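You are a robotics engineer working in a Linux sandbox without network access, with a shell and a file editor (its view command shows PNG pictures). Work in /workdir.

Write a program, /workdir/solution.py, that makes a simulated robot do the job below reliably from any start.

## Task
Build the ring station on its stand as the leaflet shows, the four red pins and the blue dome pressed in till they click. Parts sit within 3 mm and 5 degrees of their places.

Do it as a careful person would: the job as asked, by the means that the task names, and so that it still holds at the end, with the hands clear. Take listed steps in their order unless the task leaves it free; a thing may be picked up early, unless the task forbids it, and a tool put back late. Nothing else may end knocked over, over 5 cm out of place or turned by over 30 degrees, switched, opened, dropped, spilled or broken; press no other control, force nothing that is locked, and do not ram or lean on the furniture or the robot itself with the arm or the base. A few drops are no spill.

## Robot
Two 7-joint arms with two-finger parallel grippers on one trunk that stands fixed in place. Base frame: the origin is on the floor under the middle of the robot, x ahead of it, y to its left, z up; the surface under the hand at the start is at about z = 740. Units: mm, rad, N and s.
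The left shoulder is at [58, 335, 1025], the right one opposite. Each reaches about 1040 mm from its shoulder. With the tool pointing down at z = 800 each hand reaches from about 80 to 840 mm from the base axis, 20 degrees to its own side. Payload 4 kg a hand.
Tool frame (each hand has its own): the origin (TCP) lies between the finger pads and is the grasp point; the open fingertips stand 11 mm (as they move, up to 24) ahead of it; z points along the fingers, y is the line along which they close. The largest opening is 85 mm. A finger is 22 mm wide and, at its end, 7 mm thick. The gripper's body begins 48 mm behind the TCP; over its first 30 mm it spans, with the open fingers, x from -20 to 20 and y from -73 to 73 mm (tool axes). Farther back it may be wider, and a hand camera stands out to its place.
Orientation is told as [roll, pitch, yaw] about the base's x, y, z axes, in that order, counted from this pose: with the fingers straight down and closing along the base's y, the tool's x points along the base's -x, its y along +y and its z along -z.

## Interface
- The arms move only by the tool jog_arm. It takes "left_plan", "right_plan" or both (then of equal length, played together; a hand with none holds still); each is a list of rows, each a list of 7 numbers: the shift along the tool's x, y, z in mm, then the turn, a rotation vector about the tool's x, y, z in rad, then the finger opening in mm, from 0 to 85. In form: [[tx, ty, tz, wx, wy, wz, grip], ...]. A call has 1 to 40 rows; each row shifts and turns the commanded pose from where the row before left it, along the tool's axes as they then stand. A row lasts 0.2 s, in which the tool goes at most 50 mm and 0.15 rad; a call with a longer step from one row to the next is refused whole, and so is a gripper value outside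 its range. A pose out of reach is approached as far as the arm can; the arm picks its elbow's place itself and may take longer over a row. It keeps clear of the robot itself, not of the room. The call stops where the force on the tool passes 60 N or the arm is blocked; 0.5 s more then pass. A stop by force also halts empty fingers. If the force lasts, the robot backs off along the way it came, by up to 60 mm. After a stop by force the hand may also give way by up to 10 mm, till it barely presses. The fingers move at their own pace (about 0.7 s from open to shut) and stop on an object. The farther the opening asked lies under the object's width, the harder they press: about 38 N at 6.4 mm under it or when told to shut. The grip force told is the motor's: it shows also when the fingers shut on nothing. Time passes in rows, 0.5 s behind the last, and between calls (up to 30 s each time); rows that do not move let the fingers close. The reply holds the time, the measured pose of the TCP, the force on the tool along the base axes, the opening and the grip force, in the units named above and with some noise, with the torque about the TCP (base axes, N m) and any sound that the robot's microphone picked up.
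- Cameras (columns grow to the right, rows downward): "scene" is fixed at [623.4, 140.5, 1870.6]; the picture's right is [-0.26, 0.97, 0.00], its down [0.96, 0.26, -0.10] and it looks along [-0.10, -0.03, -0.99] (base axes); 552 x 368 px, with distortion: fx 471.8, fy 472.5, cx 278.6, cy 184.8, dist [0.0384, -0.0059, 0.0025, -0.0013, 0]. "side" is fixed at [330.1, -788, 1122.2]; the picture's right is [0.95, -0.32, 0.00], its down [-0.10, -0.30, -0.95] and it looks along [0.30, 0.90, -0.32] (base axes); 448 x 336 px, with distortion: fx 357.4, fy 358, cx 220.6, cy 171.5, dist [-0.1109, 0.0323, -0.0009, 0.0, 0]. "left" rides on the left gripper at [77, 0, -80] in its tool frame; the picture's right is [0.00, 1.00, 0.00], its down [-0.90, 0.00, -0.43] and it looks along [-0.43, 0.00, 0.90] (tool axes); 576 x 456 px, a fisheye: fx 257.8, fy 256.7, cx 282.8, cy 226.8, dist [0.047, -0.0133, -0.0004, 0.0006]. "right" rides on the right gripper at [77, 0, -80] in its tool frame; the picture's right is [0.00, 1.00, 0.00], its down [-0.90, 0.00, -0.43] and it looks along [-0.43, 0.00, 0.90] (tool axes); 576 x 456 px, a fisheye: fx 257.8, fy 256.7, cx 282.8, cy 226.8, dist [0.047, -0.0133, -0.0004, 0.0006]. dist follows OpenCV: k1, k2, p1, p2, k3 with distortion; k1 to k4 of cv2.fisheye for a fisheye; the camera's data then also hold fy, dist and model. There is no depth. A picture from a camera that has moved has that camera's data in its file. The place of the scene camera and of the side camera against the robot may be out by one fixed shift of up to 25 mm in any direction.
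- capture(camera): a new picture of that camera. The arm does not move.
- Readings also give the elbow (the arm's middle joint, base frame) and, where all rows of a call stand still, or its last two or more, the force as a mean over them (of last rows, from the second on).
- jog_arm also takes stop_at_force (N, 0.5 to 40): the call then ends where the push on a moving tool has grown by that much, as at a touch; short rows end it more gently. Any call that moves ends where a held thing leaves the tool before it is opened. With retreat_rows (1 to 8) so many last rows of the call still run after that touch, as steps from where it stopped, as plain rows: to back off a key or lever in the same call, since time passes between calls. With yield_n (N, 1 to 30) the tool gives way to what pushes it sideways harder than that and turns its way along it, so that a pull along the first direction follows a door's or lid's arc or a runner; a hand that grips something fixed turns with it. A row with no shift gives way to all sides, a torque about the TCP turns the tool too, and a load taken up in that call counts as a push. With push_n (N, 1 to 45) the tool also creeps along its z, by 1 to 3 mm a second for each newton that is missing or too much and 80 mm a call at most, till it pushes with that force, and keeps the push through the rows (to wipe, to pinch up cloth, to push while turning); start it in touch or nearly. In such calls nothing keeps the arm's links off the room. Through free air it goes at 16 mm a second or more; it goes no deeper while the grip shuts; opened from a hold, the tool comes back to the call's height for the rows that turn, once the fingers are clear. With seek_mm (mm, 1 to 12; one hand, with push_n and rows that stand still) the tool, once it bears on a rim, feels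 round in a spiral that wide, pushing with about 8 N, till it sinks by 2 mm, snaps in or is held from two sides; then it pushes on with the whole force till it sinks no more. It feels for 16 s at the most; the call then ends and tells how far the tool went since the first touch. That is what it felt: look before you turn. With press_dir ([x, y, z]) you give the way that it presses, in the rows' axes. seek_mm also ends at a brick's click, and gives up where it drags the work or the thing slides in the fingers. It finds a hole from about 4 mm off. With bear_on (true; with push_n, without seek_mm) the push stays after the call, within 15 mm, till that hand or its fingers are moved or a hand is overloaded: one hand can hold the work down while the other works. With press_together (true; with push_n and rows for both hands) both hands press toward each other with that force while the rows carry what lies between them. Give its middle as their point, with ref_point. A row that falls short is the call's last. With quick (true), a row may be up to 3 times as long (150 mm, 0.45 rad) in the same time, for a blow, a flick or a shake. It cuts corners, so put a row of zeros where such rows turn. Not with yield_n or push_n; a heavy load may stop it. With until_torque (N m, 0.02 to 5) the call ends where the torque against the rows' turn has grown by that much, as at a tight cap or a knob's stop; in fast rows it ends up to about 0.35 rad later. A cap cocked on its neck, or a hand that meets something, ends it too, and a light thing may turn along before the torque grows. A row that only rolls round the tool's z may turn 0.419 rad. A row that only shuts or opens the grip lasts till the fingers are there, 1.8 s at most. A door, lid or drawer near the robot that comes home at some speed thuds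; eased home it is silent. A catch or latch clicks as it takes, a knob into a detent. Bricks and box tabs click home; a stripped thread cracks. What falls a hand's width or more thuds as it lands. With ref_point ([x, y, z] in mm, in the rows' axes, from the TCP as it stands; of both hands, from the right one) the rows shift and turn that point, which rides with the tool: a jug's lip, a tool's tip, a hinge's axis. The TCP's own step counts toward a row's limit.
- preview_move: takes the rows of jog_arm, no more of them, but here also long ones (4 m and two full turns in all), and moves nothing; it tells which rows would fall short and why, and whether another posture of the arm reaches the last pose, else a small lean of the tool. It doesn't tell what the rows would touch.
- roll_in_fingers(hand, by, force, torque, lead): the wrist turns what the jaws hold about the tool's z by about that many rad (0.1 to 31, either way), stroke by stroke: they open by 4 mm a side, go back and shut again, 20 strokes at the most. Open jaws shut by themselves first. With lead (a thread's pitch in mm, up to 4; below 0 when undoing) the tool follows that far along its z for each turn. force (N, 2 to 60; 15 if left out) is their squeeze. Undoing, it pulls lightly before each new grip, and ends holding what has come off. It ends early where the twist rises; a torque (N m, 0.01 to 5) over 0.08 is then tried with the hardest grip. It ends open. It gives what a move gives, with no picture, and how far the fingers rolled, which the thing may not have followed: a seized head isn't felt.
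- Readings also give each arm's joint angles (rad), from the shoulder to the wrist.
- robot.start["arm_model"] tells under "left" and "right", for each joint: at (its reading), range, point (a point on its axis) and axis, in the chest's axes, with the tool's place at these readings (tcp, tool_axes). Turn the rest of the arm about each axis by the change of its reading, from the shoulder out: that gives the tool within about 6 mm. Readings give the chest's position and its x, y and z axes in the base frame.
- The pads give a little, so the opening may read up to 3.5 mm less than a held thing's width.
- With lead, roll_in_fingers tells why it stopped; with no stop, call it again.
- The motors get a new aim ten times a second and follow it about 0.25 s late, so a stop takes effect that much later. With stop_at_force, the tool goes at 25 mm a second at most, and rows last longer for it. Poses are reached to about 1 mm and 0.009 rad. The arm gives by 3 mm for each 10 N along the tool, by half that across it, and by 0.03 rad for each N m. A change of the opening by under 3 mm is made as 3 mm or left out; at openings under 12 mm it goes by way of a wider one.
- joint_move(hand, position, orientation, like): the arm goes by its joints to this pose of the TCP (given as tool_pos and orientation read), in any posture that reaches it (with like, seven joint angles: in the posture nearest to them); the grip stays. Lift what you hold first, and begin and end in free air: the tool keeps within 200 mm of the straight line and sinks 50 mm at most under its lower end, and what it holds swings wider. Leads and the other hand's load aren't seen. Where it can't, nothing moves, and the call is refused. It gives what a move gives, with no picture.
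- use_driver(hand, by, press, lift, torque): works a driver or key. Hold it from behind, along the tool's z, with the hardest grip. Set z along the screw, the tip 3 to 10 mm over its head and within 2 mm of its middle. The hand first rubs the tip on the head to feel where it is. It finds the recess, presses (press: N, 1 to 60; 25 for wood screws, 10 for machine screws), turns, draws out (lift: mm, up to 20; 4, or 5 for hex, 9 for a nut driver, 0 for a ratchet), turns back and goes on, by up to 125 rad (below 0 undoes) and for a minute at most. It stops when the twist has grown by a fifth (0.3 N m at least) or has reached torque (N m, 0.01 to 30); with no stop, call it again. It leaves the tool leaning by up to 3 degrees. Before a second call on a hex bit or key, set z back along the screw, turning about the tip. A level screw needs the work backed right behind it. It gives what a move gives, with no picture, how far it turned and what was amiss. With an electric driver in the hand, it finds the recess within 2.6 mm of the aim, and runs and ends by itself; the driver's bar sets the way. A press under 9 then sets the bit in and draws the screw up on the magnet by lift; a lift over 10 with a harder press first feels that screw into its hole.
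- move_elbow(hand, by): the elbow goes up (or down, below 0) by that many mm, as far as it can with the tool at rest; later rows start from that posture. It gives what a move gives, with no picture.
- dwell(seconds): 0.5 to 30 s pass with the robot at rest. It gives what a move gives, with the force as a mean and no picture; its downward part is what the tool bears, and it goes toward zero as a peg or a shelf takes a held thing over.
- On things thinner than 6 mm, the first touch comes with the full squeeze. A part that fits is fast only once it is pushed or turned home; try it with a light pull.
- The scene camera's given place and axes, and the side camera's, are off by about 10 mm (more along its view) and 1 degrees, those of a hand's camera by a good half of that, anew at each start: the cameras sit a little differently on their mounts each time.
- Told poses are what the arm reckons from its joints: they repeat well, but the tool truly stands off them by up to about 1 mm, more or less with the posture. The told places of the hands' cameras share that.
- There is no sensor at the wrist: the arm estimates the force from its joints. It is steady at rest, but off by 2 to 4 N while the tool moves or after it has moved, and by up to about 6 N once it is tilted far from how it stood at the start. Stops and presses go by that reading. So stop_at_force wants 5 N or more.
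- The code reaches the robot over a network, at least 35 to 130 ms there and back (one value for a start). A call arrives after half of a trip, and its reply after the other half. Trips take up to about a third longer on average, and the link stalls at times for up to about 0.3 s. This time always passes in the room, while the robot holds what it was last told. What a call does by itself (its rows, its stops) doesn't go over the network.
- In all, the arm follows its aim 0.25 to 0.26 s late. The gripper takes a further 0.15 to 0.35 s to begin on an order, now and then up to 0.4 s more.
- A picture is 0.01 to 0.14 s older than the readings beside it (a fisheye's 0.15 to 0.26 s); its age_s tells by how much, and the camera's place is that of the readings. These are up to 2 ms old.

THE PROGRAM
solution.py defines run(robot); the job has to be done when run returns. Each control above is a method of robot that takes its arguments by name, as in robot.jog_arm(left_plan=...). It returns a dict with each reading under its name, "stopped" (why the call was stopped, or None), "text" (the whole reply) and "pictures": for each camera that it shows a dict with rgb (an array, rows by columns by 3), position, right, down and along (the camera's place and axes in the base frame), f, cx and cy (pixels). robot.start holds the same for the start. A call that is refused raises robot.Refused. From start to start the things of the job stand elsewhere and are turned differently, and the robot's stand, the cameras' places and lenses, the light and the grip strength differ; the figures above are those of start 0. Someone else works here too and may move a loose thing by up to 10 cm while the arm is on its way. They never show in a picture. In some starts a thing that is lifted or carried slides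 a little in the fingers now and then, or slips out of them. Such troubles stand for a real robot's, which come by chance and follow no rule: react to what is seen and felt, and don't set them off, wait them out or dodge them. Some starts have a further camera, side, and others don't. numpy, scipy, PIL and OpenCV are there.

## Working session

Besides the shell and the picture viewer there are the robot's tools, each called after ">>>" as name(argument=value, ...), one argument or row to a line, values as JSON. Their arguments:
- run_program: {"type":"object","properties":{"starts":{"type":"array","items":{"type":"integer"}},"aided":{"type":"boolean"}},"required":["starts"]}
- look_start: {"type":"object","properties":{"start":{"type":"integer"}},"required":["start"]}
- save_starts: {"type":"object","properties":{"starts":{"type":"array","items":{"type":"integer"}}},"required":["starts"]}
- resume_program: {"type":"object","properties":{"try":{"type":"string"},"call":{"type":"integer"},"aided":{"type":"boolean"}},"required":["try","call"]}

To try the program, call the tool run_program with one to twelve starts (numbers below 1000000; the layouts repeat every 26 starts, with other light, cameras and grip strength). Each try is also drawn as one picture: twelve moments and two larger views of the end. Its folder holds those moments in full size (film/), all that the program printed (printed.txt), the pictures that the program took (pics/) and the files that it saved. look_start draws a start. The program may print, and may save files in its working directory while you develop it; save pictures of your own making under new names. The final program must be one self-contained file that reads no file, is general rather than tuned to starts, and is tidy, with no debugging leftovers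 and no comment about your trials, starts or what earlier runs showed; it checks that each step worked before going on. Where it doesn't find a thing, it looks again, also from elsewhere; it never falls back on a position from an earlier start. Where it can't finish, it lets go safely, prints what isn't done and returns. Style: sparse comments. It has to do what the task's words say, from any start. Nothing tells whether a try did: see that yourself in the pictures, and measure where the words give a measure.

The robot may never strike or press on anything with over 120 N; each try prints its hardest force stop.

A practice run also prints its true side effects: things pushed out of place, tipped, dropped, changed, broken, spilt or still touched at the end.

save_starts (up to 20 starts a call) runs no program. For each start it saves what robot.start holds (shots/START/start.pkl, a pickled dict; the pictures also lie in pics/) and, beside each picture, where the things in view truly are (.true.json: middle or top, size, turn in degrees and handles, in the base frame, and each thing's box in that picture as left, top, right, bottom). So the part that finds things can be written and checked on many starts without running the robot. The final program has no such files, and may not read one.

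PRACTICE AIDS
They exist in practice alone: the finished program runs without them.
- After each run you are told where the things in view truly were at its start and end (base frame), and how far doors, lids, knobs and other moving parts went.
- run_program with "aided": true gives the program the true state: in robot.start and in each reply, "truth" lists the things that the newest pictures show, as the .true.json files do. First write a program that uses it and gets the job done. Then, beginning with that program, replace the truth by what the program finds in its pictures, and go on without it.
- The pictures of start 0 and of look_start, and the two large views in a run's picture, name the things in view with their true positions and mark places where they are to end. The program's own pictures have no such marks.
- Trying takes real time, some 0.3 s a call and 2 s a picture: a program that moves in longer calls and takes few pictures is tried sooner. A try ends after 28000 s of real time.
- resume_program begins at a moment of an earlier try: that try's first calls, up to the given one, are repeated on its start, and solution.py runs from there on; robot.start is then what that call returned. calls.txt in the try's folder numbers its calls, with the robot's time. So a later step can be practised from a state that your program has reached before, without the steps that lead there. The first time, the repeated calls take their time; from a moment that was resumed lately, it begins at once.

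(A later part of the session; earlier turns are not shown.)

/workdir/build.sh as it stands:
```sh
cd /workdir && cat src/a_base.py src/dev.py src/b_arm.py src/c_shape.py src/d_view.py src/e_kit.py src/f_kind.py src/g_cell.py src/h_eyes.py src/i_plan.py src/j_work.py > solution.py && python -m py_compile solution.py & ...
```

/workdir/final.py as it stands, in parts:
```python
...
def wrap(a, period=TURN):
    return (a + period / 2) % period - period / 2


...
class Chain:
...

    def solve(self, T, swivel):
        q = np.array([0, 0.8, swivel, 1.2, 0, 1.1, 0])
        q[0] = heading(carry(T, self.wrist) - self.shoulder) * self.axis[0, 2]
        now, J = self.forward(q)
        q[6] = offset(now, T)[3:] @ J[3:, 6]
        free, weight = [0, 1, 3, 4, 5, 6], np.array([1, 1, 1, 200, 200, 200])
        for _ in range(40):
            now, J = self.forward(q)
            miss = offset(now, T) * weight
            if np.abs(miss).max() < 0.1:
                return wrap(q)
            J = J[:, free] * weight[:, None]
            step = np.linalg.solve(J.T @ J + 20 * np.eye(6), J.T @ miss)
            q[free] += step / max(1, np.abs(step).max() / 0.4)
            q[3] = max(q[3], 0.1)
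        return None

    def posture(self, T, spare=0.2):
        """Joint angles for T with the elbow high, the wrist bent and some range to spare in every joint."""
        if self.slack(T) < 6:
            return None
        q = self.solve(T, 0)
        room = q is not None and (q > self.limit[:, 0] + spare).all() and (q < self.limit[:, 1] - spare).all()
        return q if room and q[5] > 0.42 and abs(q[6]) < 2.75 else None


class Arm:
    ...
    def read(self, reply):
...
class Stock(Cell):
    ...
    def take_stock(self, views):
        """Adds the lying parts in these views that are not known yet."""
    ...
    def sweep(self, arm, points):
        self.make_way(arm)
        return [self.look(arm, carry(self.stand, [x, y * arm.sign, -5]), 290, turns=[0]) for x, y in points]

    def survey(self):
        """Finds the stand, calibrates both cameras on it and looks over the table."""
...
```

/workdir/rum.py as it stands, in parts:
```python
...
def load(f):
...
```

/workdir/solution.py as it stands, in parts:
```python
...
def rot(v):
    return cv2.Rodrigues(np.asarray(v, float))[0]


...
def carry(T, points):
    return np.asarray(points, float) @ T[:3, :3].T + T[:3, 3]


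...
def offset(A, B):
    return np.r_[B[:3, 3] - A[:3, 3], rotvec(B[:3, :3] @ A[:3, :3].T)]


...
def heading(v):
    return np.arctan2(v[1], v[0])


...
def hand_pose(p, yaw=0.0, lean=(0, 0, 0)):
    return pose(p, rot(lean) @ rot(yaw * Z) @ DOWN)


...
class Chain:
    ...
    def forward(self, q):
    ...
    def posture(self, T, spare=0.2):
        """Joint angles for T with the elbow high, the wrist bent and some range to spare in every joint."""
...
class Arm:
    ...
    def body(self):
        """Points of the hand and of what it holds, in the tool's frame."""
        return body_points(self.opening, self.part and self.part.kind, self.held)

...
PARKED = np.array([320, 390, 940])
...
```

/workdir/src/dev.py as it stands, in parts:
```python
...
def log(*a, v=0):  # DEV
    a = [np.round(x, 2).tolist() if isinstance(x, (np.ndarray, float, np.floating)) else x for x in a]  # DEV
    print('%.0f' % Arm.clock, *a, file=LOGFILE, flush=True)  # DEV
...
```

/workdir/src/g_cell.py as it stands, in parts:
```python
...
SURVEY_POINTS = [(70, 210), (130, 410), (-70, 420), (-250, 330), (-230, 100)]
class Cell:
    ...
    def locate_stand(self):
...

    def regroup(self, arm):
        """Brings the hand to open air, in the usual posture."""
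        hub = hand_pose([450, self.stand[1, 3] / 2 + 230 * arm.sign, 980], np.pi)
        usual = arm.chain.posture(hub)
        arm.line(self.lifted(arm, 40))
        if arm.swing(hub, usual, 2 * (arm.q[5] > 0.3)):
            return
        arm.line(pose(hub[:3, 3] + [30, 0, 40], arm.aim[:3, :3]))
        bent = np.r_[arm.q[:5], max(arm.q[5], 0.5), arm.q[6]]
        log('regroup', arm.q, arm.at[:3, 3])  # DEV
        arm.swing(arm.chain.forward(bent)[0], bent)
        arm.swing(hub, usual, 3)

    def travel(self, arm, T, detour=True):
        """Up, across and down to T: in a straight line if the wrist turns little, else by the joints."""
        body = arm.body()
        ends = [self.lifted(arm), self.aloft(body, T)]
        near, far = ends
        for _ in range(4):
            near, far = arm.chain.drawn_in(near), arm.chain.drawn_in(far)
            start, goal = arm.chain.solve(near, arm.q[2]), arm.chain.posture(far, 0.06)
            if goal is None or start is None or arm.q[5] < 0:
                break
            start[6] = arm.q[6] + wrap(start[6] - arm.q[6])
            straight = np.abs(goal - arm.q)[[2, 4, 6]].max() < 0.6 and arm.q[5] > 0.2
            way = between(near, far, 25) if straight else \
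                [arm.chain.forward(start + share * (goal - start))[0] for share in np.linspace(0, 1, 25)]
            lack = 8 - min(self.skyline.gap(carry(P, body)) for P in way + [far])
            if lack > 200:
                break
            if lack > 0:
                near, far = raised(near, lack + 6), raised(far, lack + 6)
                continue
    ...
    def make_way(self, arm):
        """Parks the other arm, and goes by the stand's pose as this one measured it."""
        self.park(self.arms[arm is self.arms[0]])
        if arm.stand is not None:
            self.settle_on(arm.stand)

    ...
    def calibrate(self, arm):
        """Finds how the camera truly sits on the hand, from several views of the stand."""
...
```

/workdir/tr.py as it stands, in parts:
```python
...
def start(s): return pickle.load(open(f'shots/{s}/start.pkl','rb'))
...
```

```bash
cd /workdir; python - <<'E'
import pickle,glob,numpy as np
np.set_printoptions(precision=2,suppress=True,linewidth=200)
for f in sorted(glob.glob('shots/*/start.pkl'),key=lambda f:int(f.split('/')[1])):
    s=pickle.load(open(f,'rb'))
    print(f.split('/')[1], 'L',np.array(s['left_joint angles']), s['left_elbow'], np.round(s['left_tool_pos']), 'R',np.array(s['right_joint angles']), s['right_elbow'])
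s=pickle.load(open('shots/171/start.pkl','rb'))
print(s['text']); print(s['arm_model']['left'])
E
```

```text
0 L [-0.44  0.33 -0.81  1.43  0.24  1.48  2.78] [178.0, 394.0, 1424.0] [ 468.  276. 1088.] R [ 0.22  0.37 -0.45  1.4   0.16  1.41  2.48] [206.1, -304.0, 1419.1]
1 L [-0.13  0.48 -0.7   1.38  0.31  1.39  2.58] [250.0, 362.1, 1399.0] [ 509.  190. 1035.] R [-0.25  0.29 -0.85  1.52  0.22  1.42  2.53] [171.9, -366.1, 1429.0]
2 L [-0.16  0.4  -0.52  1.58  0.21  1.22  2.75] [216.0, 362.0, 1414.0] [487. 243. 997.] R [-0.36  0.32 -1.02  1.48  0.28  1.49  2.48] [177.0, -383.0, 1425.1]
3 L [-0.17  0.37 -0.55  1.46  0.2   1.36  2.75] [206.9, 360.9, 1418.2] [ 489.  237. 1043.] R [-0.39  0.57 -1.09  1.42  0.5   1.45  2.44] [262.1, -421.8, 1381.9]
4 L [ 0.42  0.39  0.73  1.63 -0.28  1.23 -2.77] [214.0, 269.0, 1412.1] [493. 368. 994.] R [ 0.25  0.35 -0.42  1.29  0.14  1.53  2.49] [201.1, -300.9, 1420.0]
5 L [ 0.01  0.57 -0.67  1.28  0.34  1.41  2.49] [282.9, 335.0, 1382.0] [ 525.  140. 1023.] R [-0.46  0.49 -1.04  1.46  0.42  1.43  2.55] [230.0, -423.0, 1399.1]
6 L [-0.75  0.48 -1.27  1.56  0.45  1.44  2.6 ] [189.9, 466.0, 1401.0] [ 454.  299. 1053.] R [ 0.22  0.44 -0.52  1.42  0.22  1.34  2.39] [233.1, -298.1, 1406.8]
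7 L [-0.58  0.7  -1.18  1.4   0.64  1.46  2.56] [277.0, 483.0, 1351.0] [ 537.  307. 1012.] R [ 0.14  0.61 -0.58  1.19  0.32  1.43  2.46] [295.8, -303.0, 1371.9]
8 L [-0.27  0.4  -0.68  1.51  0.26  1.33  2.71] [213.1, 379.0, 1414.1] [ 486.  243. 1030.] R [-0.07  0.35 -0.74  1.52  0.24  1.36  2.46] [200.9, -347.1, 1421.0]
9 L [ 0.04  0.28 -0.52  1.5   0.14  1.39  2.57] [175.0, 330.9, 1430.1] [ 432.  158. 1065.] R [-0.15  0.54 -0.79  1.36  0.38  1.4   2.5 ] [267.9, -367.9, 1388.9]
10 L [ 0.23  0.29  0.59  1.52 -0.16  1.38 -2.77] [180.9, 307.9, 1427.2] [ 470.  415. 1057.] R [ 0.02  0.47  0.78  1.37 -0.32  1.44 -2.39] [252.9, -333.8, 1398.8]
11 L [-0.48  0.58 -1.2   1.43  0.53  1.49  2.44] [255.1, 441.9, 1381.0] [ 491.  234. 1050.] R [-0.12  0.55 -0.76  1.37  0.37  1.37  2.5 ] [271.9, -362.9, 1387.1]
12 L [-0.74  0.72 -1.28  1.49  0.69  1.44  2.59] [253.1, 522.0, 1345.9] [517. 354. 999.] R [ 0.11  0.38 -0.59  1.42  0.21  1.41  2.44] [213.0, -319.0, 1416.9]
13 L [-0.67  0.59 -1.1   1.46  0.53  1.41  2.7 ] [233.1, 479.0, 1378.1] [ 512.  340. 1023.] R [ 0.12  0.38 -0.57  1.42  0.21  1.4   2.44] [212.0, -317.9, 1417.0]
14 L [ 0.33  0.56  1.02  1.52 -0.48  1.34 -2.4 ] [278.0, 264.2, 1379.1] [508. 465. 993.] R [ 0.01  0.46  0.78  1.36 -0.32  1.45 -2.38] [251.9, -336.2, 1399.0]
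15 L [ 0.07  0.24 -0.45  1.48  0.11  1.44  2.63] [159.1, 329.0, 1434.0] [ 427.  170. 1083.] R [-0.33  0.57 -0.98  1.49  0.48  1.34  2.45] [268.0, -410.0, 1382.0]
16 L [-0.1   0.56 -0.74  1.41  0.38  1.32  2.48] [279.1, 359.9, 1383.0] [517. 168. 998.] R [-0.69  0.59 -1.41  1.5   0.58  1.54  2.44] [230.0, -485.0, 1377.0]
17 L [ 0.54  0.43  1.07  1.38 -0.37  1.55 -2.64] [218.9, 245.8, 1405.0] [ 498.  391. 1087.] R [-0.13  0.46  0.68  1.4  -0.28  1.38 -2.33] [245.9, -361.9, 1401.1]
18 L [-0.5   0.43 -1.01  1.44  0.36  1.47  2.64] [205.1, 418.9, 1409.9] [ 475.  263. 1070.] R [-0.2   0.51 -0.82  1.36  0.37  1.43  2.54] [255.1, -378.0, 1395.1]
19 L [-0.07  0.27 -0.64  1.44  0.16  1.49  2.57] [166.9, 344.0, 1432.1] [ 427.  169. 1097.] R [-0.43  0.58 -1.13  1.47  0.53  1.42  2.43] [262.1, -433.9, 1379.0]
20 L [-0.72  0.46 -1.22  1.55  0.43  1.44  2.62] [188.1, 456.1, 1405.2] [ 457.  295. 1057.] R [-0.08  0.45  0.66  1.39 -0.28  1.4  -2.4 ] [244.9, -352.1, 1402.0]
21 L [-0.64  0.42 -1.14  1.41  0.38  1.55  2.66] [188.0, 435.0, 1412.0] [ 464.  283. 1097.] R [-0.38  0.53 -1.02  1.44  0.45  1.43  2.5 ] [250.1, -413.9, 1390.9]
22 L [-0.67  0.76 -1.19  1.39  0.7   1.45  2.65] [279.1, 515.9, 1332.1] [551. 362. 990.] R [ 0.1   0.59 -0.58  1.28  0.32  1.36  2.47] [292.0, -313.0, 1375.0]
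23 L [-0.07  0.25 -0.62  1.45  0.15  1.49  2.59] [161.2, 343.0, 1433.1] [ 426.  174. 1099.] R [-0.19  0.29 -0.8   1.46  0.21  1.48  2.53] [172.1, -358.9, 1429.1]
24 L [ 0.09  0.31 -0.53  1.42  0.16  1.46  2.53] [186.0, 324.8, 1426.0] [ 438.  140. 1082.] R [-0.6   0.53 -1.28  1.41  0.51  1.57  2.5 ] [224.7, -456.0, 1391.0]
25 L [ 0.46  0.57  0.98  1.41 -0.47  1.41 -2.62] [273.1, 234.9, 1374.9] [ 544.  385. 1013.] R [-0.09  0.56 -0.72  1.39  0.37  1.33  2.49] [277.1, -355.9, 1385.0]
171 L [ 2.42 -0.8   1.43  1.54  0.8   1.69  2.22] [289.0, 518.1, 1323.0] [ 474.  267. 1055.] R [ 0.06  0.39 -0.66  1.42  0.24  1.41  2.42] [216.9, -326.9, 1414.9]
t: 0.0
left_tool_pos: [474.1, 266.8, 1055.4]
left_orientation: [0.0, -0.002, 0.0]
left_contact_force: [0.0, 0.0, 0.0]
left_ft_torque: [0.0, 0.0, 0.0]
left_opening: 85.2
left_gripper_force: 0.0
left_joint angles: [2.417, -0.798, 1.433, 1.543, 0.796, 1.688, 2.218]
left_elbow: [289.0, 518.1, 1323.0]
right_tool_pos: [444.9, -116.2, 1056.5]
right_orientation: [0.0, 0.0, 0.0]
right_contact_force: [0.0, 0.0, 0.0]
right_ft_torque: [0.0, 0.0, 0.0]
right_opening: 85.2
right_gripper_force: 0.1
right_joint angles: [0.063, 0.391, -0.66, 1.422, 0.239, 1.408, 2.417]
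right_elbow: [216.9, -326.9, 1414.9]
chest position: [0.1, 0.1, 1024.7]
chest axes: [[1.0, 0.0, 0.0], [0.0, 1.0, 0.0], [0.0, 0.0, 1.0]]
{'at': [2.4178, -0.79709, 1.43326, 1.5427, 0.79552, 1.68738, 2.21919], 'range': [[-3.05433, 3.05433], [-2.19911, 2.19911], [-3.05433, 3.05433], [0.03491, 2.53073], [-3.05433, 3.05433], [-2.04204, 2.04204], [-3.05433, 3.05433]], 'point': [[60.0, 330.0, -128.4], [63.6, 326.0, 0.0], [180.6, 420.8, 147.0], [289.4, 518.2, 298.5], [410.4, 350.9, 327.6], [473.7, 266.9, 340.0], [473.8, 266.7, 172.6]], 'axis': [[0.0, 0.0, -1.0], [0.6622, -0.7493, 0.0], [0.5361, 0.4737, 0.6988], [0.6094, 0.3557, -0.7086], [0.599, -0.7921, 0.1176], [0.7975, 0.6033, 0.0009], [0.0015, -0.0005, -1.0]], 'slides': [False, False, False, False, False, False, False], 'tcp': [474.1, 266.6, 30.5], 'tool_axes': [[-1.0, 0.0007, -0.0015], [0.0007, 1.0, -0.0005], [0.0015, -0.0005, -1.0]]}
```

View /workdir/runs/031_start171/pics/000_side.png

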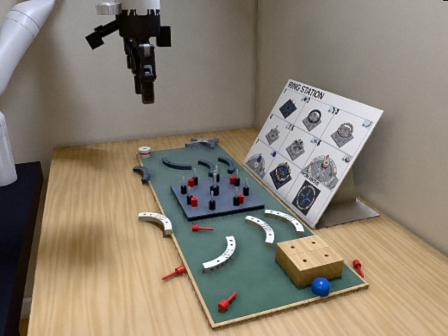

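>>> save_starts(
  starts=[1000,1001,1002,1003,1004,1005,1006,1007,1008,1009,1010,1011,1012,1013,1014,1015,1016,1017,1018,1019],
)

```text
shots/1000: start.pkl, pics/000_scene.true.json, pics/000_right.true.json, pics/000_left.true.json, pics/000_side.true.json
shots/1001: start.pkl, pics/000_scene.true.json, pics/000_right.true.json, pics/000_left.true.json, pics/000_side.true.json
shots/1002: start.pkl, pics/000_scene.true.json, pics/000_right.true.json, pics/000_left.true.json, pics/000_side.true.json
shots/1003: start.pkl, pics/000_scene.true.json, pics/000_right.true.json, pics/000_left.true.json, pics/000_side.true.json
shots/1004: start.pkl, pics/000_scene.true.json, pics/000_right.true.json, pics/000_left.true.json, pics/000_side.true.json
shots/1005: start.pkl, pics/000_scene.true.json, pics/000_right.true.json, pics/000_left.true.json, pics/000_side.true.json
shots/1006: start.pkl, pics/000_scene.true.json, pics/000_right.true.json, pics/000_left.true.json, pics/000_side.true.json
shots/1007: start.pkl, pics/000_scene.true.json, pics/000_right.true.json, pics/000_left.true.json, pics/000_side.true.json
shots/1008: start.pkl, pics/000_scene.true.json, pics/000_right.true.json, pics/000_left.true.json, pics/000_side.true.json
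shots/1009: start.pkl, pics/000_scene.true.json, pics/000_right.true.json, pics/000_left.true.json, pics/000_side.true.json
shots/1010: start.pkl, pics/000_scene.true.json, pics/000_right.true.json, pics/000_left.true.json, pics/000_side.true.json
shots/1011: start.pkl, pics/000_scene.true.json, pics/000_right.true.json, pics/000_left.true.json, pics/000_side.true.json
shots/1012: start.pkl, pics/000_scene.true.json, pics/000_right.true.json, pics/000_left.true.json, pics/000_side.true.json
shots/1013: start.pkl, pics/000_scene.true.json, pics/000_right.true.json, pics/000_left.true.json, pics/000_side.true.json
shots/1014: start.pkl, pics/000_scene.true.json, pics/000_right.true.json, pics/000_left.true.json, pics/000_side.true.json
shots/1015: start.pkl, pics/000_scene.true.json, pics/000_right.true.json, pics/000_left.true.json, pics/000_side.true.json
shots/1016: start.pkl, pics/000_scene.true.json, pics/000_right.true.json, pics/000_left.true.json, pics/000_side.true.json
shots/1017: start.pkl, pics/000_scene.true.json, pics/000_right.true.json, pics/000_left.true.json, pics/000_side.true.json
shots/1018: start.pkl, pics/000_scene.true.json, pics/000_right.true.json, pics/000_left.true.json, pics/000_side.true.json
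shots/1019: start.pkl, pics/000_scene.true.json, pics/000_right.true.json, pics/000_left.true.json, pics/000_side.true.json
```

>>> save_starts(
  starts=[1020,1021,1022,1023,1024,1025,1026,1027,1028,1029,1030,1031,1032,1033,1034,1035,1036,1037,1038,1039],
)

```text
shots/1020: start.pkl, pics/000_scene.true.json, pics/000_right.true.json, pics/000_left.true.json, pics/000_side.true.json
shots/1021: start.pkl, pics/000_scene.true.json, pics/000_right.true.json, pics/000_left.true.json, pics/000_side.true.json
shots/1022: start.pkl, pics/000_scene.true.json, pics/000_right.true.json, pics/000_left.true.json, pics/000_side.true.json
shots/1023: start.pkl, pics/000_scene.true.json, pics/000_right.true.json, pics/000_left.true.json, pics/000_side.true.json
shots/1024: start.pkl, pics/000_scene.true.json, pics/000_right.true.json, pics/000_left.true.json, pics/000_side.true.json
shots/1025: start.pkl, pics/000_scene.true.json, pics/000_right.true.json, pics/000_left.true.json, pics/000_side.true.json
shots/1026: start.pkl, pics/000_scene.true.json, pics/000_right.true.json, pics/000_left.true.json, pics/000_side.true.json
shots/1027: start.pkl, pics/000_scene.true.json, pics/000_right.true.json, pics/000_left.true.json, pics/000_side.true.json
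shots/1028: start.pkl, pics/000_scene.true.json, pics/000_right.true.json, pics/000_left.true.json, pics/000_side.true.json
shots/1029: start.pkl, pics/000_scene.true.json, pics/000_right.true.json, pics/000_left.true.json, pics/000_side.true.json
shots/1030: start.pkl, pics/000_scene.true.json, pics/000_right.true.json, pics/000_left.true.json, pics/000_side.true.json
shots/1031: start.pkl, pics/000_scene.true.json, pics/000_right.true.json, pics/000_left.true.json, pics/000_side.true.json
shots/1032: start.pkl, pics/000_scene.true.json, pics/000_right.true.json, pics/000_left.true.json, pics/000_side.true.json
shots/1033: start.pkl, pics/000_scene.true.json, pics/000_right.true.json, pics/000_left.true.json, pics/000_side.true.json
shots/1034: start.pkl, pics/000_scene.true.json, pics/000_right.true.json, pics/000_left.true.json, pics/000_side.true.json
shots/1035: start.pkl, pics/000_scene.true.json, pics/000_right.true.json, pics/000_left.true.json, pics/000_side.true.json
shots/1036: start.pkl, pics/000_scene.true.json, pics/000_right.true.json, pics/000_left.true.json, pics/000_side.true.json
shots/1037: start.pkl, pics/000_scene.true.json, pics/000_right.true.json, pics/000_left.true.json, pics/000_side.true.json
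shots/1038: start.pkl, pics/000_scene.true.json, pics/000_right.true.json, pics/000_left.true.json, pics/000_side.true.json
shots/1039: start.pkl, pics/000_scene.true.json, pics/000_right.true.json, pics/000_left.true.json, pics/000_side.true.json
```

>>> save_starts(
  starts=[1040,1041,1042,1043,1044,1045,1046,1047,1048,1049,1050,1051,1052,1053,1054,1055,1056,1057,1058,1059],
)

```text
shots/1040: start.pkl, pics/000_scene.true.json, pics/000_right.true.json, pics/000_left.true.json, pics/000_side.true.json
shots/1041: start.pkl, pics/000_scene.true.json, pics/000_right.true.json, pics/000_left.true.json, pics/000_side.true.json
shots/1042: start.pkl, pics/000_scene.true.json, pics/000_right.true.json, pics/000_left.true.json, pics/000_side.true.json
shots/1043: start.pkl, pics/000_scene.true.json, pics/000_right.true.json, pics/000_left.true.json, pics/000_side.true.json
shots/1044: start.pkl, pics/000_scene.true.json, pics/000_right.true.json, pics/000_left.true.json, pics/000_side.true.json
shots/1045: start.pkl, pics/000_scene.true.json, pics/000_right.true.json, pics/000_left.true.json, pics/000_side.true.json
shots/1046: start.pkl, pics/000_scene.true.json, pics/000_right.true.json, pics/000_left.true.json, pics/000_side.true.json
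shots/1047: start.pkl, pics/000_scene.true.json, pics/000_right.true.json, pics/000_left.true.json, pics/000_side.true.json
shots/1048: start.pkl, pics/000_scene.true.json, pics/000_right.true.json, pics/000_left.true.json, pics/000_side.true.json
shots/1049: start.pkl, pics/000_scene.true.json, pics/000_right.true.json, pics/000_left.true.json, pics/000_side.true.json
shots/1050: start.pkl, pics/000_scene.true.json, pics/000_right.true.json, pics/000_left.true.json, pics/000_side.true.json
shots/1051: start.pkl, pics/000_scene.true.json, pics/000_right.true.json, pics/000_left.true.json, pics/000_side.true.json
shots/1052: start.pkl, pics/000_scene.true.json, pics/000_right.true.json, pics/000_left.true.json, pics/000_side.true.json
shots/1053: start.pkl, pics/000_scene.true.json, pics/000_right.true.json, pics/000_left.true.json, pics/000_side.true.json
shots/1054: start.pkl, pics/000_scene.true.json, pics/000_right.true.json, pics/000_left.true.json, pics/000_side.true.json
shots/1055: start.pkl, pics/000_scene.true.json, pics/000_right.true.json, pics/000_left.true.json, pics/000_side.true.json
shots/1056: start.pkl, pics/000_scene.true.json, pics/000_right.true.json, pics/000_left.true.json, pics/000_side.true.json
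shots/1057: start.pkl, pics/000_scene.true.json, pics/000_right.true.json, pics/000_left.true.json, pics/000_side.true.json
shots/1058: start.pkl, pics/000_scene.true.json, pics/000_right.true.json, pics/000_left.true.json, pics/000_side.true.json
shots/1059: start.pkl, pics/000_scene.true.json, pics/000_right.true.json, pics/000_left.true.json, pics/000_side.true.json
```

```bash
cd /workdir; df -h . | tail -1; python - <<'E'
import pickle,glob,numpy as np
np.set_printoptions(precision=2,suppress=True,linewidth=200)
Q={'left':[], 'right':[]};E={'left':[], 'right':[]};P={'left':[], 'right':[]};N=[]
for f in sorted(glob.glob('shots/*/start.pkl'),key=lambda f:int(f.split('/')[1])):
    s=pickle.load(open(f,'rb')); N.append(int(f.split('/')[1]))
    for side in Q:
        q=np.array(s[side+'_joint angles']); Q[side].append(q); E[side].append(s[side+'_elbow']); P[side].append(s[side+'_tool_pos'])
        if q[1]<0.15 or q[5]<1 or abs(q[2])>1.45 or abs(s[side+'_elbow'][1])>520: print(N[-1], N[-1]%26, side, q, s[side+'_elbow'], s[side+'_tool_pos'])
for side in Q:
    for A in (Q,E,P): print(side, np.min(A[side],0), np.max(A[side],0))
print(len(N))
E
```

```text
/dev/vda        252G  8.8G   73G  11% /
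12 12 left [-0.74  0.72 -1.28  1.49  0.69  1.44  2.59] [253.1, 522.0, 1345.9] [516.7, 354.5, 999.0]
171 15 left [ 2.42 -0.8   1.43  1.54  0.8   1.69  2.22] [289.0, 518.1, 1323.0] [474.1, 266.8, 1055.4]
1010 22 left [-0.81  0.69 -1.64  1.53  0.69  1.64  2.36] [232.1, 530.0, 1353.0] [450.4, 304.9, 1070.9]
1013 25 left [ 2.16 -0.72  1.31  1.57  0.7   1.74  2.35] [219.9, 552.0, 1344.9] [434.0, 328.3, 1092.5]
1033 19 right [-0.71  0.08  0.14  1.62 -0.01  1.44 -2.29] [83.0, -357.1, 1444.0] [294.5, -585.9, 1093.3]
1058 18 left [ 2.44 -0.76  1.45  1.48  0.77  1.72  2.25] [286.1, 506.3, 1333.0] [477.3, 260.2, 1074.2]
left [-0.81 -0.8  -1.64  1.27 -0.53  1.22 -2.83] [2.44 0.76 1.45 1.63 0.8  1.74 2.82]
left [ 119.1  203.  1323. ] [ 316.1  552.  1440.8]
left [403.1 114.2 988.9] [ 555.   522.2 1098.8]
right [-0.71  0.08 -1.44  1.18 -0.32  1.28 -2.43] [0.76 0.67 0.78 1.62 0.67 1.59 2.66]
right [  83.  -503.  1357.8] [ 302.1 -234.9 1444. ]
right [ 294.5 -585.9  992.3] [ 535.9   -8.5 1098.2]
87
```

```bash
cd /workdir; export OMP_NUM_THREADS=1; cat > first.py <<'E'
import pickle,glob,json,numpy as np,types,sys
import solution as S
from solution import *
np.set_printoptions(precision=2,suppress=True,linewidth=200)
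def joints(ch,q):
    R,t,pts=np.eye(3),np.zeros(3),[]
    for axis,point,angle in zip(ch.axis,ch.point,q-ch.at):
        a=R@axis; pts.append(R@point+t); step=rot(a*angle); R,t=step@R,step@(t-pts[-1])+pts[-1]
    return np.array(pts)
def up(ch,q):
    q=q.copy(); T=ch.forward(q)[0]
    for _ in range(400):
        now,J=ch.forward(q); n=np.linalg.svd(J)[2][-1]
        z=joints(ch,q)[3,2]; d=joints(ch,q+0.01*n)[3,2]-z
        if abs(d)<0.02: break
        r=q+0.02*np.sign(d)*n; now,J=ch.forward(r); r+=np.linalg.pinv(J)@offset(now,T)
        if (np.abs(r)>np.abs(ch.limit).max(1)-0.1).any() or joints(ch,r)[3,2]<z: break
        q=r
    return q
rows=[]
for f in sorted(glob.glob('shots/*/start.pkl'),key=lambda f:int(f.split('/')[1])):
    n=int(f.split('/')[1]); s=pickle.load(open(f,'rb'))
    y=None
    for g in glob.glob(f'shots/{n}/pics/*.true.json'):
        d=json.load(open(g)); d=d if isinstance(d,list) else d.get('things',list(d.values())[0])
        for t in d:
            if t['name'] in('ring stand','project board'): y=t['centre'][1]
    arm=Arm(types.SimpleNamespace(start=s),'left'); ch=arm.chain
    spot=PARKED; turn=np.clip(-arm.q[6],-2.4,2.4); goal=ch.posture(hand_pose(spot,heading(ch.shoulder-spot)+turn),0.06)
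    out=[]
    for q in (arm.q,up(ch,arm.q)):
        way=[q+u*(goal-q) for u in np.linspace(0,1,40)]
        out+= [max(joints(ch,w)[3,1] for w in way[1:]), max(carry(ch.forward(w)[0],arm.body())[:,1].max() for w in way), min(ch.forward(w)[0][2,3] for w in way)]
    rows.append((n,y+600,arm.q[1],joints(ch,arm.q)[3,1],carry(arm.at,arm.body())[:,1].max(),*out))
print('start wall q2 elbow0 hand0 | elbow hand lowest | raised: elbow hand lowest')
for r in rows:
    if r[1]-r[5]<110 or r[1]-r[6]<70 or r[1]-r[9]<70 or r[2]<0: print(np.round(r,1))
E
python first.py
```

```text
Traceback (most recent call last):
  File "/workdir/first.py", line 34, in <module>
    rows.append((n,y+600,arm.q[1],joints(ch,arm.q)[3,1],carry(arm.at,arm.body())[:,1].max(),*out))
                   ~^~~~
TypeError: unsupported operand type(s) for +: 'NoneType' and 'int'
```

```bash
cd /workdir; export OMP_NUM_THREADS=1; python - <<'E'
s=open('first.py').read()
s=s.replace("    arm=Arm(","    known=globals().setdefault('known',{}); y=known.setdefault(n%26,y) if y is not None else known.get(n%26,-50)\n    arm=Arm(")
open('first.py','w').write(s)
E
python first.py
```

```text
start wall q2 elbow0 hand0 | elbow hand lowest | raised: elbow hand lowest
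[ 10.  550.    0.3 308.5 489.4 341.3 491.8 940.  345.7 489.5 940. ]
[ 14.  550.    0.6 264.1 539.2 343.3 539.1 940.  372.4 539.1 940. ]
[ 17.  550.    0.4 245.3 465.1 341.1 497.8 940.  344.9 476.5 940. ]
[ 20.  550.    0.5 456.2 369.7 451.9 457.  940.  359.4 457.  940. ]
[171.  600.   -0.8 518.7 341.3 558.4 456.8 940.  386.9 456.8 940. ]
[1013.   700.    -0.7  551.9  402.9  559.9  456.   940.   398.4  456.   940. ]
[1058.   600.    -0.8  505.9  334.8  547.3  456.8  940.   387.6  456.8  940. ]
```

```bash
cd /workdir; python - <<'E'
import sys;sys.path.insert(0,'/workdir');from sub import sub
sub('b_arm','''    def fingers(self, opening):
''','''    def raise_elbow(self):
        """With the elbow high, a change of posture does not sweep it out toward a wall."""
        with contextlib.suppress(self.robot.Refused):
            self.read(self.robot.move_elbow(hand=self.side, by=150))
        log('elbow', self.side, self.q, self.stopped, offset(self.aim, self.at) * [1, 1, 1, 100, 100, 100])  # DEV
        self.aim = self.at.copy()

    def fingers(self, opening):
''')
sub('a_base','import collections\n','import collections\nimport contextlib\n')
E
grep -n "def survey" -A12 src/h_eyes.py; grep -n "def locate_stand" -A14 src/g_cell.py
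```

```text
271:    def survey(self):
272-        """Finds the stand, calibrates both cameras on it and looks over the table."""
273-        self.locate_stand()
274-        views = []
275-        for arm in self.arms[::-1]:
276-            self.make_way(arm)
277-            views += self.calibrate(arm) + self.sweep(arm, SURVEY_POINTS)
278-        self.take_stock(views)
279-
280-    def circle_round(self, point, twist):
281-        """Views of the point from four sides, with the known things' edges set aside."""
282-        arm = min(self.arms, key=lambda arm: np.linalg.norm(point - arm.chain.shoulder))
283-        self.make_way(arm)
92:    def locate_stand(self):
93-        views = [View(self.robot.start["pictures"][arm.side]) for arm in self.arms]
94-        fits = [fit for fit in map(self.find_stand, views) if fit]
95-        for arm, y in itertools.product(self.arms, (220, 120)):
96-            if not fits:
97-                T = hand_pose([560, y * arm.sign, 1000], np.pi)
98-                arm.swing(T, arm.chain.posture(T))
99-                fits = [fit for fit in [self.find_stand(self.snap(arm))] if fit]
100-        if not fits:
101-            raise Trouble("the stand is not to be seen")
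102-        self.settle_on(max(fits, key=score_of).pose)
103-
104-    def settle_on(self, stand):
105-        """Takes this as the stand's pose, with the table level under it."""
106-        self.bench = pose(stand[:3, 3], rot(heading(stand[:3, 0]) * Z))
```

```bash
cd /workdir; grep -n "solve(" src/*.py sim.py | grep -v linalg; python - <<'E'
import sys;sys.path.insert(0,'/workdir');from sub import sub
sub('b_arm','''    def solve(self, T, swivel):
        q = np.array([0, 0.8, swivel, 1.2, 0, 1.1, 0])
        q[0] = heading(carry(T, self.wrist) - self.shoulder) * self.axis[0, 2]
        now, J = self.forward(q)
        q[6] = offset(now, T)[3:] @ J[3:, 6]
        free, weight =''','''    def solve(self, T, q):
        """Joint angles for T near to q, with the same twist of the upper arm."""
        q = q.copy()
        free, weight =''')
sub('b_arm','''        q = self.solve(T, 0)
''','''        q = np.array([heading(carry(T, self.wrist) - self.shoulder) * self.axis[0, 2], 0.8, 0, 1.2, 0, 1.1, 0])
        now, J = self.forward(q)
        q[6] = offset(now, T)[3:] @ J[3:, 6]
        q = self.solve(T, q)
''')
sub('g_cell','arm.chain.solve(near, arm.q[2])','arm.chain.solve(near, arm.q)')
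sub('g_cell','''            start[6] = arm.q[6] + wrap(start[6] - arm.q[6])
''','''            start = arm.q + wrap(start - arm.q)
''')
sub('h_eyes','''    def survey(self):
        """Finds the stand, calibrates both cameras on it and looks over the table."""
        self.locate_stand()
        views = []
        for arm in self.arms[::-1]:
            self.make_way(arm)
            views += self.calibrate(arm) + self.sweep(arm, SURVEY_POINTS)
        self.take_stock(views)
''','''    def survey(self, retries=2):
        """Finds the stand, calibrates both cameras on it and looks over the table."""
        views = []
        try:
            for arm in self.arms:
                arm.raise_elbow()
            self.locate_stand()
            for arm in self.arms[::-1]:
                self.make_way(arm)
                views += self.calibrate(arm) + self.sweep(arm, SURVEY_POINTS)
        except Trouble:
            import traceback; log('TROUBLE', traceback.format_exc())  # DEV
            if not retries:
                raise
            self.survey(retries - 1)
        else:
            self.take_stock(views)
''')
sub('g_cell','''    def regroup(self, arm):
        """Brings the hand to open air, in the usual posture."""
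''','''    def regroup(self, arm):
        """Brings the hand to open air, in the usual posture."""
        log('REGROUP', arm.side, arm.q)  # DEV
''') if 'regroup' not in open('src/g_cell.py').read().split('def regroup')[1].split('def travel')[0] else None
E
grep -n "def regroup" -A8 src/g_cell.py; sh build.sh; grep -c regroup runs/030_*/log.txt
```

```text
src/b_arm.py:35:    def solve(self, T, swivel):
src/b_arm.py:56:        q = self.solve(T, 0)
src/g_cell.py:154:            start, goal = arm.chain.solve(near, arm.q[2]), arm.chain.posture(far, 0.06)
134:    def regroup(self, arm):
135-        """Brings the hand to open air, in the usual posture."""
136-        hub = hand_pose([450, self.stand[1, 3] / 2 + 230 * arm.sign, 980], np.pi)
137-        usual = arm.chain.posture(hub)
138-        arm.line(self.lifted(arm, 40))
139-        if arm.swing(hub, usual, 2 * (arm.q[5] > 0.3)):
140-            return
141-        arm.line(pose(hub[:3, 3] + [30, 0, 40], arm.aim[:3, :3]))
142-        bent = np.r_[arm.q[:5], max(arm.q[5], 0.5), arm.q[6]]
2111 solution.py
runs/030_start144/log.txt:0
runs/030_start156/log.txt:0
runs/030_start157/log.txt:0
runs/030_start158/log.txt:0
runs/030_start159/log.txt:0
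runs/030_start160/log.txt:0
runs/030_start161/log.txt:0
runs/030_start162/log.txt:0
runs/030_start163/log.txt:0
runs/030_start164/log.txt:0
runs/030_start165/log.txt:0
runs/030_start166/log.txt:0
```

```bash
cd /workdir; sed -n 134,178p src/g_cell.py
```

```text
    def regroup(self, arm):
        """Brings the hand to open air, in the usual posture."""
        hub = hand_pose([450, self.stand[1, 3] / 2 + 230 * arm.sign, 980], np.pi)
        usual = arm.chain.posture(hub)
        arm.line(self.lifted(arm, 40))
        if arm.swing(hub, usual, 2 * (arm.q[5] > 0.3)):
            return
        arm.line(pose(hub[:3, 3] + [30, 0, 40], arm.aim[:3, :3]))
        bent = np.r_[arm.q[:5], max(arm.q[5], 0.5), arm.q[6]]
        log('regroup', arm.q, arm.at[:3, 3])  # DEV
        arm.swing(arm.chain.forward(bent)[0], bent)
        arm.swing(hub, usual, 3)

    def travel(self, arm, T, detour=True):
        """Up, across and down to T: in a straight line if the wrist turns little, else by the joints."""
        body = arm.body()
        ends = [self.lifted(arm), self.aloft(body, T)]
        near, far = ends
        for _ in range(4):
            near, far = arm.chain.drawn_in(near), arm.chain.drawn_in(far)
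            start, goal = arm.chain.solve(near, arm.q), arm.chain.posture(far, 0.06)
            if goal is None or start is None or arm.q[5] < 0:
                break
            start = arm.q + wrap(start - arm.q)
            straight = np.abs(goal - arm.q)[[2, 4, 6]].max() < 0.6 and arm.q[5] > 0.2
            way = between(near, far, 25) if straight else \
                [arm.chain.forward(start + share * (goal - start))[0] for share in np.linspace(0, 1, 25)]
            lack = 8 - min(self.skyline.gap(carry(P, body)) for P in way + [far])
            if lack > 200:
                break
            if lack > 0:
                near, far = raised(near, lack + 6), raised(far, lack + 6)
                continue
            if straight:
                done = arm.through(ends[0], near, far, ends[1], T)
            else:
                done = arm.through(ends[0], near) and arm.swing(far, goal) and arm.through(ends[1], T)
            if done:
                return
            log('travel failed', arm.side, straight, arm.q, goal, arm.stopped)  # DEV
            if arm.stopped:
                raise Trouble(f"a move was stopped: {arm.stopped}")
            break
        if not detour:
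            raise Trouble("found no way to a pose")
```

>>> save_starts(
  starts=[2000,2001,2002,2003,2004,2005,2006,2007,2008,2009,2010,2011,2012,2013,2014,2015,2016,2017,2018,2019],
)

```text
shots/2000: start.pkl, pics/000_scene.true.json, pics/000_right.true.json, pics/000_left.true.json, pics/000_side.true.json
shots/2001: start.pkl, pics/000_scene.true.json, pics/000_right.true.json, pics/000_left.true.json, pics/000_side.true.json
shots/2002: start.pkl, pics/000_scene.true.json, pics/000_right.true.json, pics/000_left.true.json, pics/000_side.true.json
shots/2003: start.pkl, pics/000_scene.true.json, pics/000_right.true.json, pics/000_left.true.json, pics/000_side.true.json
shots/2004: start.pkl, pics/000_scene.true.json, pics/000_right.true.json, pics/000_left.true.json, pics/000_side.true.json
shots/2005: start.pkl, pics/000_scene.true.json, pics/000_right.true.json, pics/000_left.true.json, pics/000_side.true.json
shots/2006: start.pkl, pics/000_scene.true.json, pics/000_right.true.json, pics/000_left.true.json, pics/000_side.true.json
shots/2007: start.pkl, pics/000_scene.true.json, pics/000_right.true.json, pics/000_left.true.json, pics/000_side.true.json
shots/2008: start.pkl, pics/000_scene.true.json, pics/000_right.true.json, pics/000_left.true.json, pics/000_side.true.json
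shots/2009: start.pkl, pics/000_scene.true.json, pics/000_right.true.json, pics/000_left.true.json, pics/000_side.true.json
shots/2010: start.pkl, pics/000_scene.true.json, pics/000_right.true.json, pics/000_left.true.json, pics/000_side.true.json
shots/2011: start.pkl, pics/000_scene.true.json, pics/000_right.true.json, pics/000_left.true.json, pics/000_side.true.json
shots/2012: start.pkl, pics/000_scene.true.json, pics/000_right.true.json, pics/000_left.true.json, pics/000_side.true.json
shots/2013: start.pkl, pics/000_scene.true.json, pics/000_right.true.json, pics/000_left.true.json, pics/000_side.true.json
shots/2014: start.pkl, pics/000_scene.true.json, pics/000_right.true.json, pics/000_left.true.json, pics/000_side.true.json
shots/2015: start.pkl, pics/000_scene.true.json, pics/000_right.true.json, pics/000_left.true.json, pics/000_side.true.json
shots/2016: start.pkl, pics/000_scene.true.json, pics/000_right.true.json, pics/000_left.true.json, pics/000_side.true.json
shots/2017: start.pkl, pics/000_scene.true.json, pics/000_right.true.json, pics/000_left.true.json, pics/000_side.true.json
shots/2018: start.pkl, pics/000_scene.true.json, pics/000_right.true.json, pics/000_left.true.json, pics/000_side.true.json
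shots/2019: start.pkl, pics/000_scene.true.json, pics/000_right.true.json, pics/000_left.true.json, pics/000_side.true.json
```

>>> save_starts(
  starts=[2020,2021,2022,2023,2024,2025,2026,2027,2028,2029,2030,2031,2032,2033,2034,2035,2036,2037,2038,2039],
)

```text
shots/2020: start.pkl, pics/000_scene.true.json, pics/000_right.true.json, pics/000_left.true.json, pics/000_side.true.json
shots/2021: start.pkl, pics/000_scene.true.json, pics/000_right.true.json, pics/000_left.true.json, pics/000_side.true.json
shots/2022: start.pkl, pics/000_scene.true.json, pics/000_right.true.json, pics/000_left.true.json, pics/000_side.true.json
shots/2023: start.pkl, pics/000_scene.true.json, pics/000_right.true.json, pics/000_left.true.json, pics/000_side.true.json
shots/2024: start.pkl, pics/000_scene.true.json, pics/000_right.true.json, pics/000_left.true.json, pics/000_side.true.json
shots/2025: start.pkl, pics/000_scene.true.json, pics/000_right.true.json, pics/000_left.true.json, pics/000_side.true.json
shots/2026: start.pkl, pics/000_scene.true.json, pics/000_right.true.json, pics/000_left.true.json, pics/000_side.true.json
shots/2027: start.pkl, pics/000_scene.true.json, pics/000_right.true.json, pics/000_left.true.json, pics/000_side.true.json
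shots/2028: start.pkl, pics/000_scene.true.json, pics/000_right.true.json, pics/000_left.true.json, pics/000_side.true.json
shots/2029: start.pkl, pics/000_scene.true.json, pics/000_right.true.json, pics/000_left.true.json, pics/000_side.true.json
shots/2030: start.pkl, pics/000_scene.true.json, pics/000_right.true.json, pics/000_left.true.json, pics/000_side.true.json
shots/2031: start.pkl, pics/000_scene.true.json, pics/000_right.true.json, pics/000_left.true.json, pics/000_side.true.json
shots/2032: start.pkl, pics/000_scene.true.json, pics/000_right.true.json, pics/000_left.true.json, pics/000_side.true.json
shots/2033: start.pkl, pics/000_scene.true.json, pics/000_right.true.json, pics/000_left.true.json, pics/000_side.true.json
shots/2034: start.pkl, pics/000_scene.true.json, pics/000_right.true.json, pics/000_left.true.json, pics/000_side.true.json
shots/2035: start.pkl, pics/000_scene.true.json, pics/000_right.true.json, pics/000_left.true.json, pics/000_side.true.json
shots/2036: start.pkl, pics/000_scene.true.json, pics/000_right.true.json, pics/000_left.true.json, pics/000_side.true.json
shots/2037: start.pkl, pics/000_scene.true.json, pics/000_right.true.json, pics/000_left.true.json, pics/000_side.true.json
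shots/2038: start.pkl, pics/000_scene.true.json, pics/000_right.true.json, pics/000_left.true.json, pics/000_side.true.json
shots/2039: start.pkl, pics/000_scene.true.json, pics/000_right.true.json, pics/000_left.true.json, pics/000_side.true.json
```

>>> save_starts(
  starts=[2040,2041,2042,2043,2044,2045,2046,2047,2048,2049,2050,2051,2052,2053,2054,2055,2056,2057,2058,2059],
)

```text
shots/2040: start.pkl, pics/000_scene.true.json, pics/000_right.true.json, pics/000_left.true.json, pics/000_side.true.json
shots/2041: start.pkl, pics/000_scene.true.json, pics/000_right.true.json, pics/000_left.true.json, pics/000_side.true.json
shots/2042: start.pkl, pics/000_scene.true.json, pics/000_right.true.json, pics/000_left.true.json, pics/000_side.true.json
shots/2043: start.pkl, pics/000_scene.true.json, pics/000_right.true.json, pics/000_left.true.json, pics/000_side.true.json
shots/2044: start.pkl, pics/000_scene.true.json, pics/000_right.true.json, pics/000_left.true.json, pics/000_side.true.json
shots/2045: start.pkl, pics/000_scene.true.json, pics/000_right.true.json, pics/000_left.true.json, pics/000_side.true.json
shots/2046: start.pkl, pics/000_scene.true.json, pics/000_right.true.json, pics/000_left.true.json, pics/000_side.true.json
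shots/2047: start.pkl, pics/000_scene.true.json, pics/000_right.true.json, pics/000_left.true.json, pics/000_side.true.json
shots/2048: start.pkl, pics/000_scene.true.json, pics/000_right.true.json, pics/000_left.true.json, pics/000_side.true.json
shots/2049: start.pkl, pics/000_scene.true.json, pics/000_right.true.json, pics/000_left.true.json, pics/000_side.true.json
shots/2050: start.pkl, pics/000_scene.true.json, pics/000_right.true.json, pics/000_left.true.json, pics/000_side.true.json
shots/2051: start.pkl, pics/000_scene.true.json, pics/000_right.true.json, pics/000_left.true.json, pics/000_side.true.json
shots/2052: start.pkl, pics/000_scene.true.json, pics/000_right.true.json, pics/000_left.true.json, pics/000_side.true.json
shots/2053: start.pkl, pics/000_scene.true.json, pics/000_right.true.json, pics/000_left.true.json, pics/000_side.true.json
shots/2054: start.pkl, pics/000_scene.true.json, pics/000_right.true.json, pics/000_left.true.json, pics/000_side.true.json
shots/2055: start.pkl, pics/000_scene.true.json, pics/000_right.true.json, pics/000_left.true.json, pics/000_side.true.json
shots/2056: start.pkl, pics/000_scene.true.json, pics/000_right.true.json, pics/000_left.true.json, pics/000_side.true.json
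shots/2057: start.pkl, pics/000_scene.true.json, pics/000_right.true.json, pics/000_left.true.json, pics/000_side.true.json
shots/2058: start.pkl, pics/000_scene.true.json, pics/000_right.true.json, pics/000_left.true.json, pics/000_side.true.json
shots/2059: start.pkl, pics/000_scene.true.json, pics/000_right.true.json, pics/000_left.true.json, pics/000_side.true.json
```

>>> save_starts(
  starts=[2060,2061,2062,2063,2064,2065,2066,2067,2068,2069,2070,2071,2072,2073,2074,2075,2076,2077,2078,2079],
)

```text
shots/2060: start.pkl, pics/000_scene.true.json, pics/000_right.true.json, pics/000_left.true.json, pics/000_side.true.json
shots/2061: start.pkl, pics/000_scene.true.json, pics/000_right.true.json, pics/000_left.true.json, pics/000_side.true.json
shots/2062: start.pkl, pics/000_scene.true.json, pics/000_right.true.json, pics/000_left.true.json, pics/000_side.true.json
shots/2063: start.pkl, pics/000_scene.true.json, pics/000_right.true.json, pics/000_left.true.json, pics/000_side.true.json
shots/2064: start.pkl, pics/000_scene.true.json, pics/000_right.true.json, pics/000_left.true.json, pics/000_side.true.json
shots/2065: start.pkl, pics/000_scene.true.json, pics/000_right.true.json, pics/000_left.true.json, pics/000_side.true.json
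shots/2066: start.pkl, pics/000_scene.true.json, pics/000_right.true.json, pics/000_left.true.json, pics/000_side.true.json
shots/2067: start.pkl, pics/000_scene.true.json, pics/000_right.true.json, pics/000_left.true.json, pics/000_side.true.json
shots/2068: start.pkl, pics/000_scene.true.json, pics/000_right.true.json, pics/000_left.true.json, pics/000_side.true.json
shots/2069: start.pkl, pics/000_scene.true.json, pics/000_right.true.json, pics/000_left.true.json, pics/000_side.true.json
shots/2070: start.pkl, pics/000_scene.true.json, pics/000_right.true.json, pics/000_left.true.json, pics/000_side.true.json
shots/2071: start.pkl, pics/000_scene.true.json, pics/000_right.true.json, pics/000_left.true.json, pics/000_side.true.json
shots/2072: start.pkl, pics/000_scene.true.json, pics/000_right.true.json, pics/000_left.true.json, pics/000_side.true.json
shots/2073: start.pkl, pics/000_scene.true.json, pics/000_right.true.json, pics/000_left.true.json, pics/000_side.true.json
shots/2074: start.pkl, pics/000_scene.true.json, pics/000_right.true.json, pics/000_left.true.json, pics/000_side.true.json
shots/2075: start.pkl, pics/000_scene.true.json, pics/000_right.true.json, pics/000_left.true.json, pics/000_side.true.json
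shots/2076: start.pkl, pics/000_scene.true.json, pics/000_right.true.json, pics/000_left.true.json, pics/000_side.true.json
shots/2077: start.pkl, pics/000_scene.true.json, pics/000_right.true.json, pics/000_left.true.json, pics/000_side.true.json
shots/2078: start.pkl, pics/000_scene.true.json, pics/000_right.true.json, pics/000_left.true.json, pics/000_side.true.json
shots/2079: start.pkl, pics/000_scene.true.json, pics/000_right.true.json, pics/000_left.true.json, pics/000_side.true.json
```

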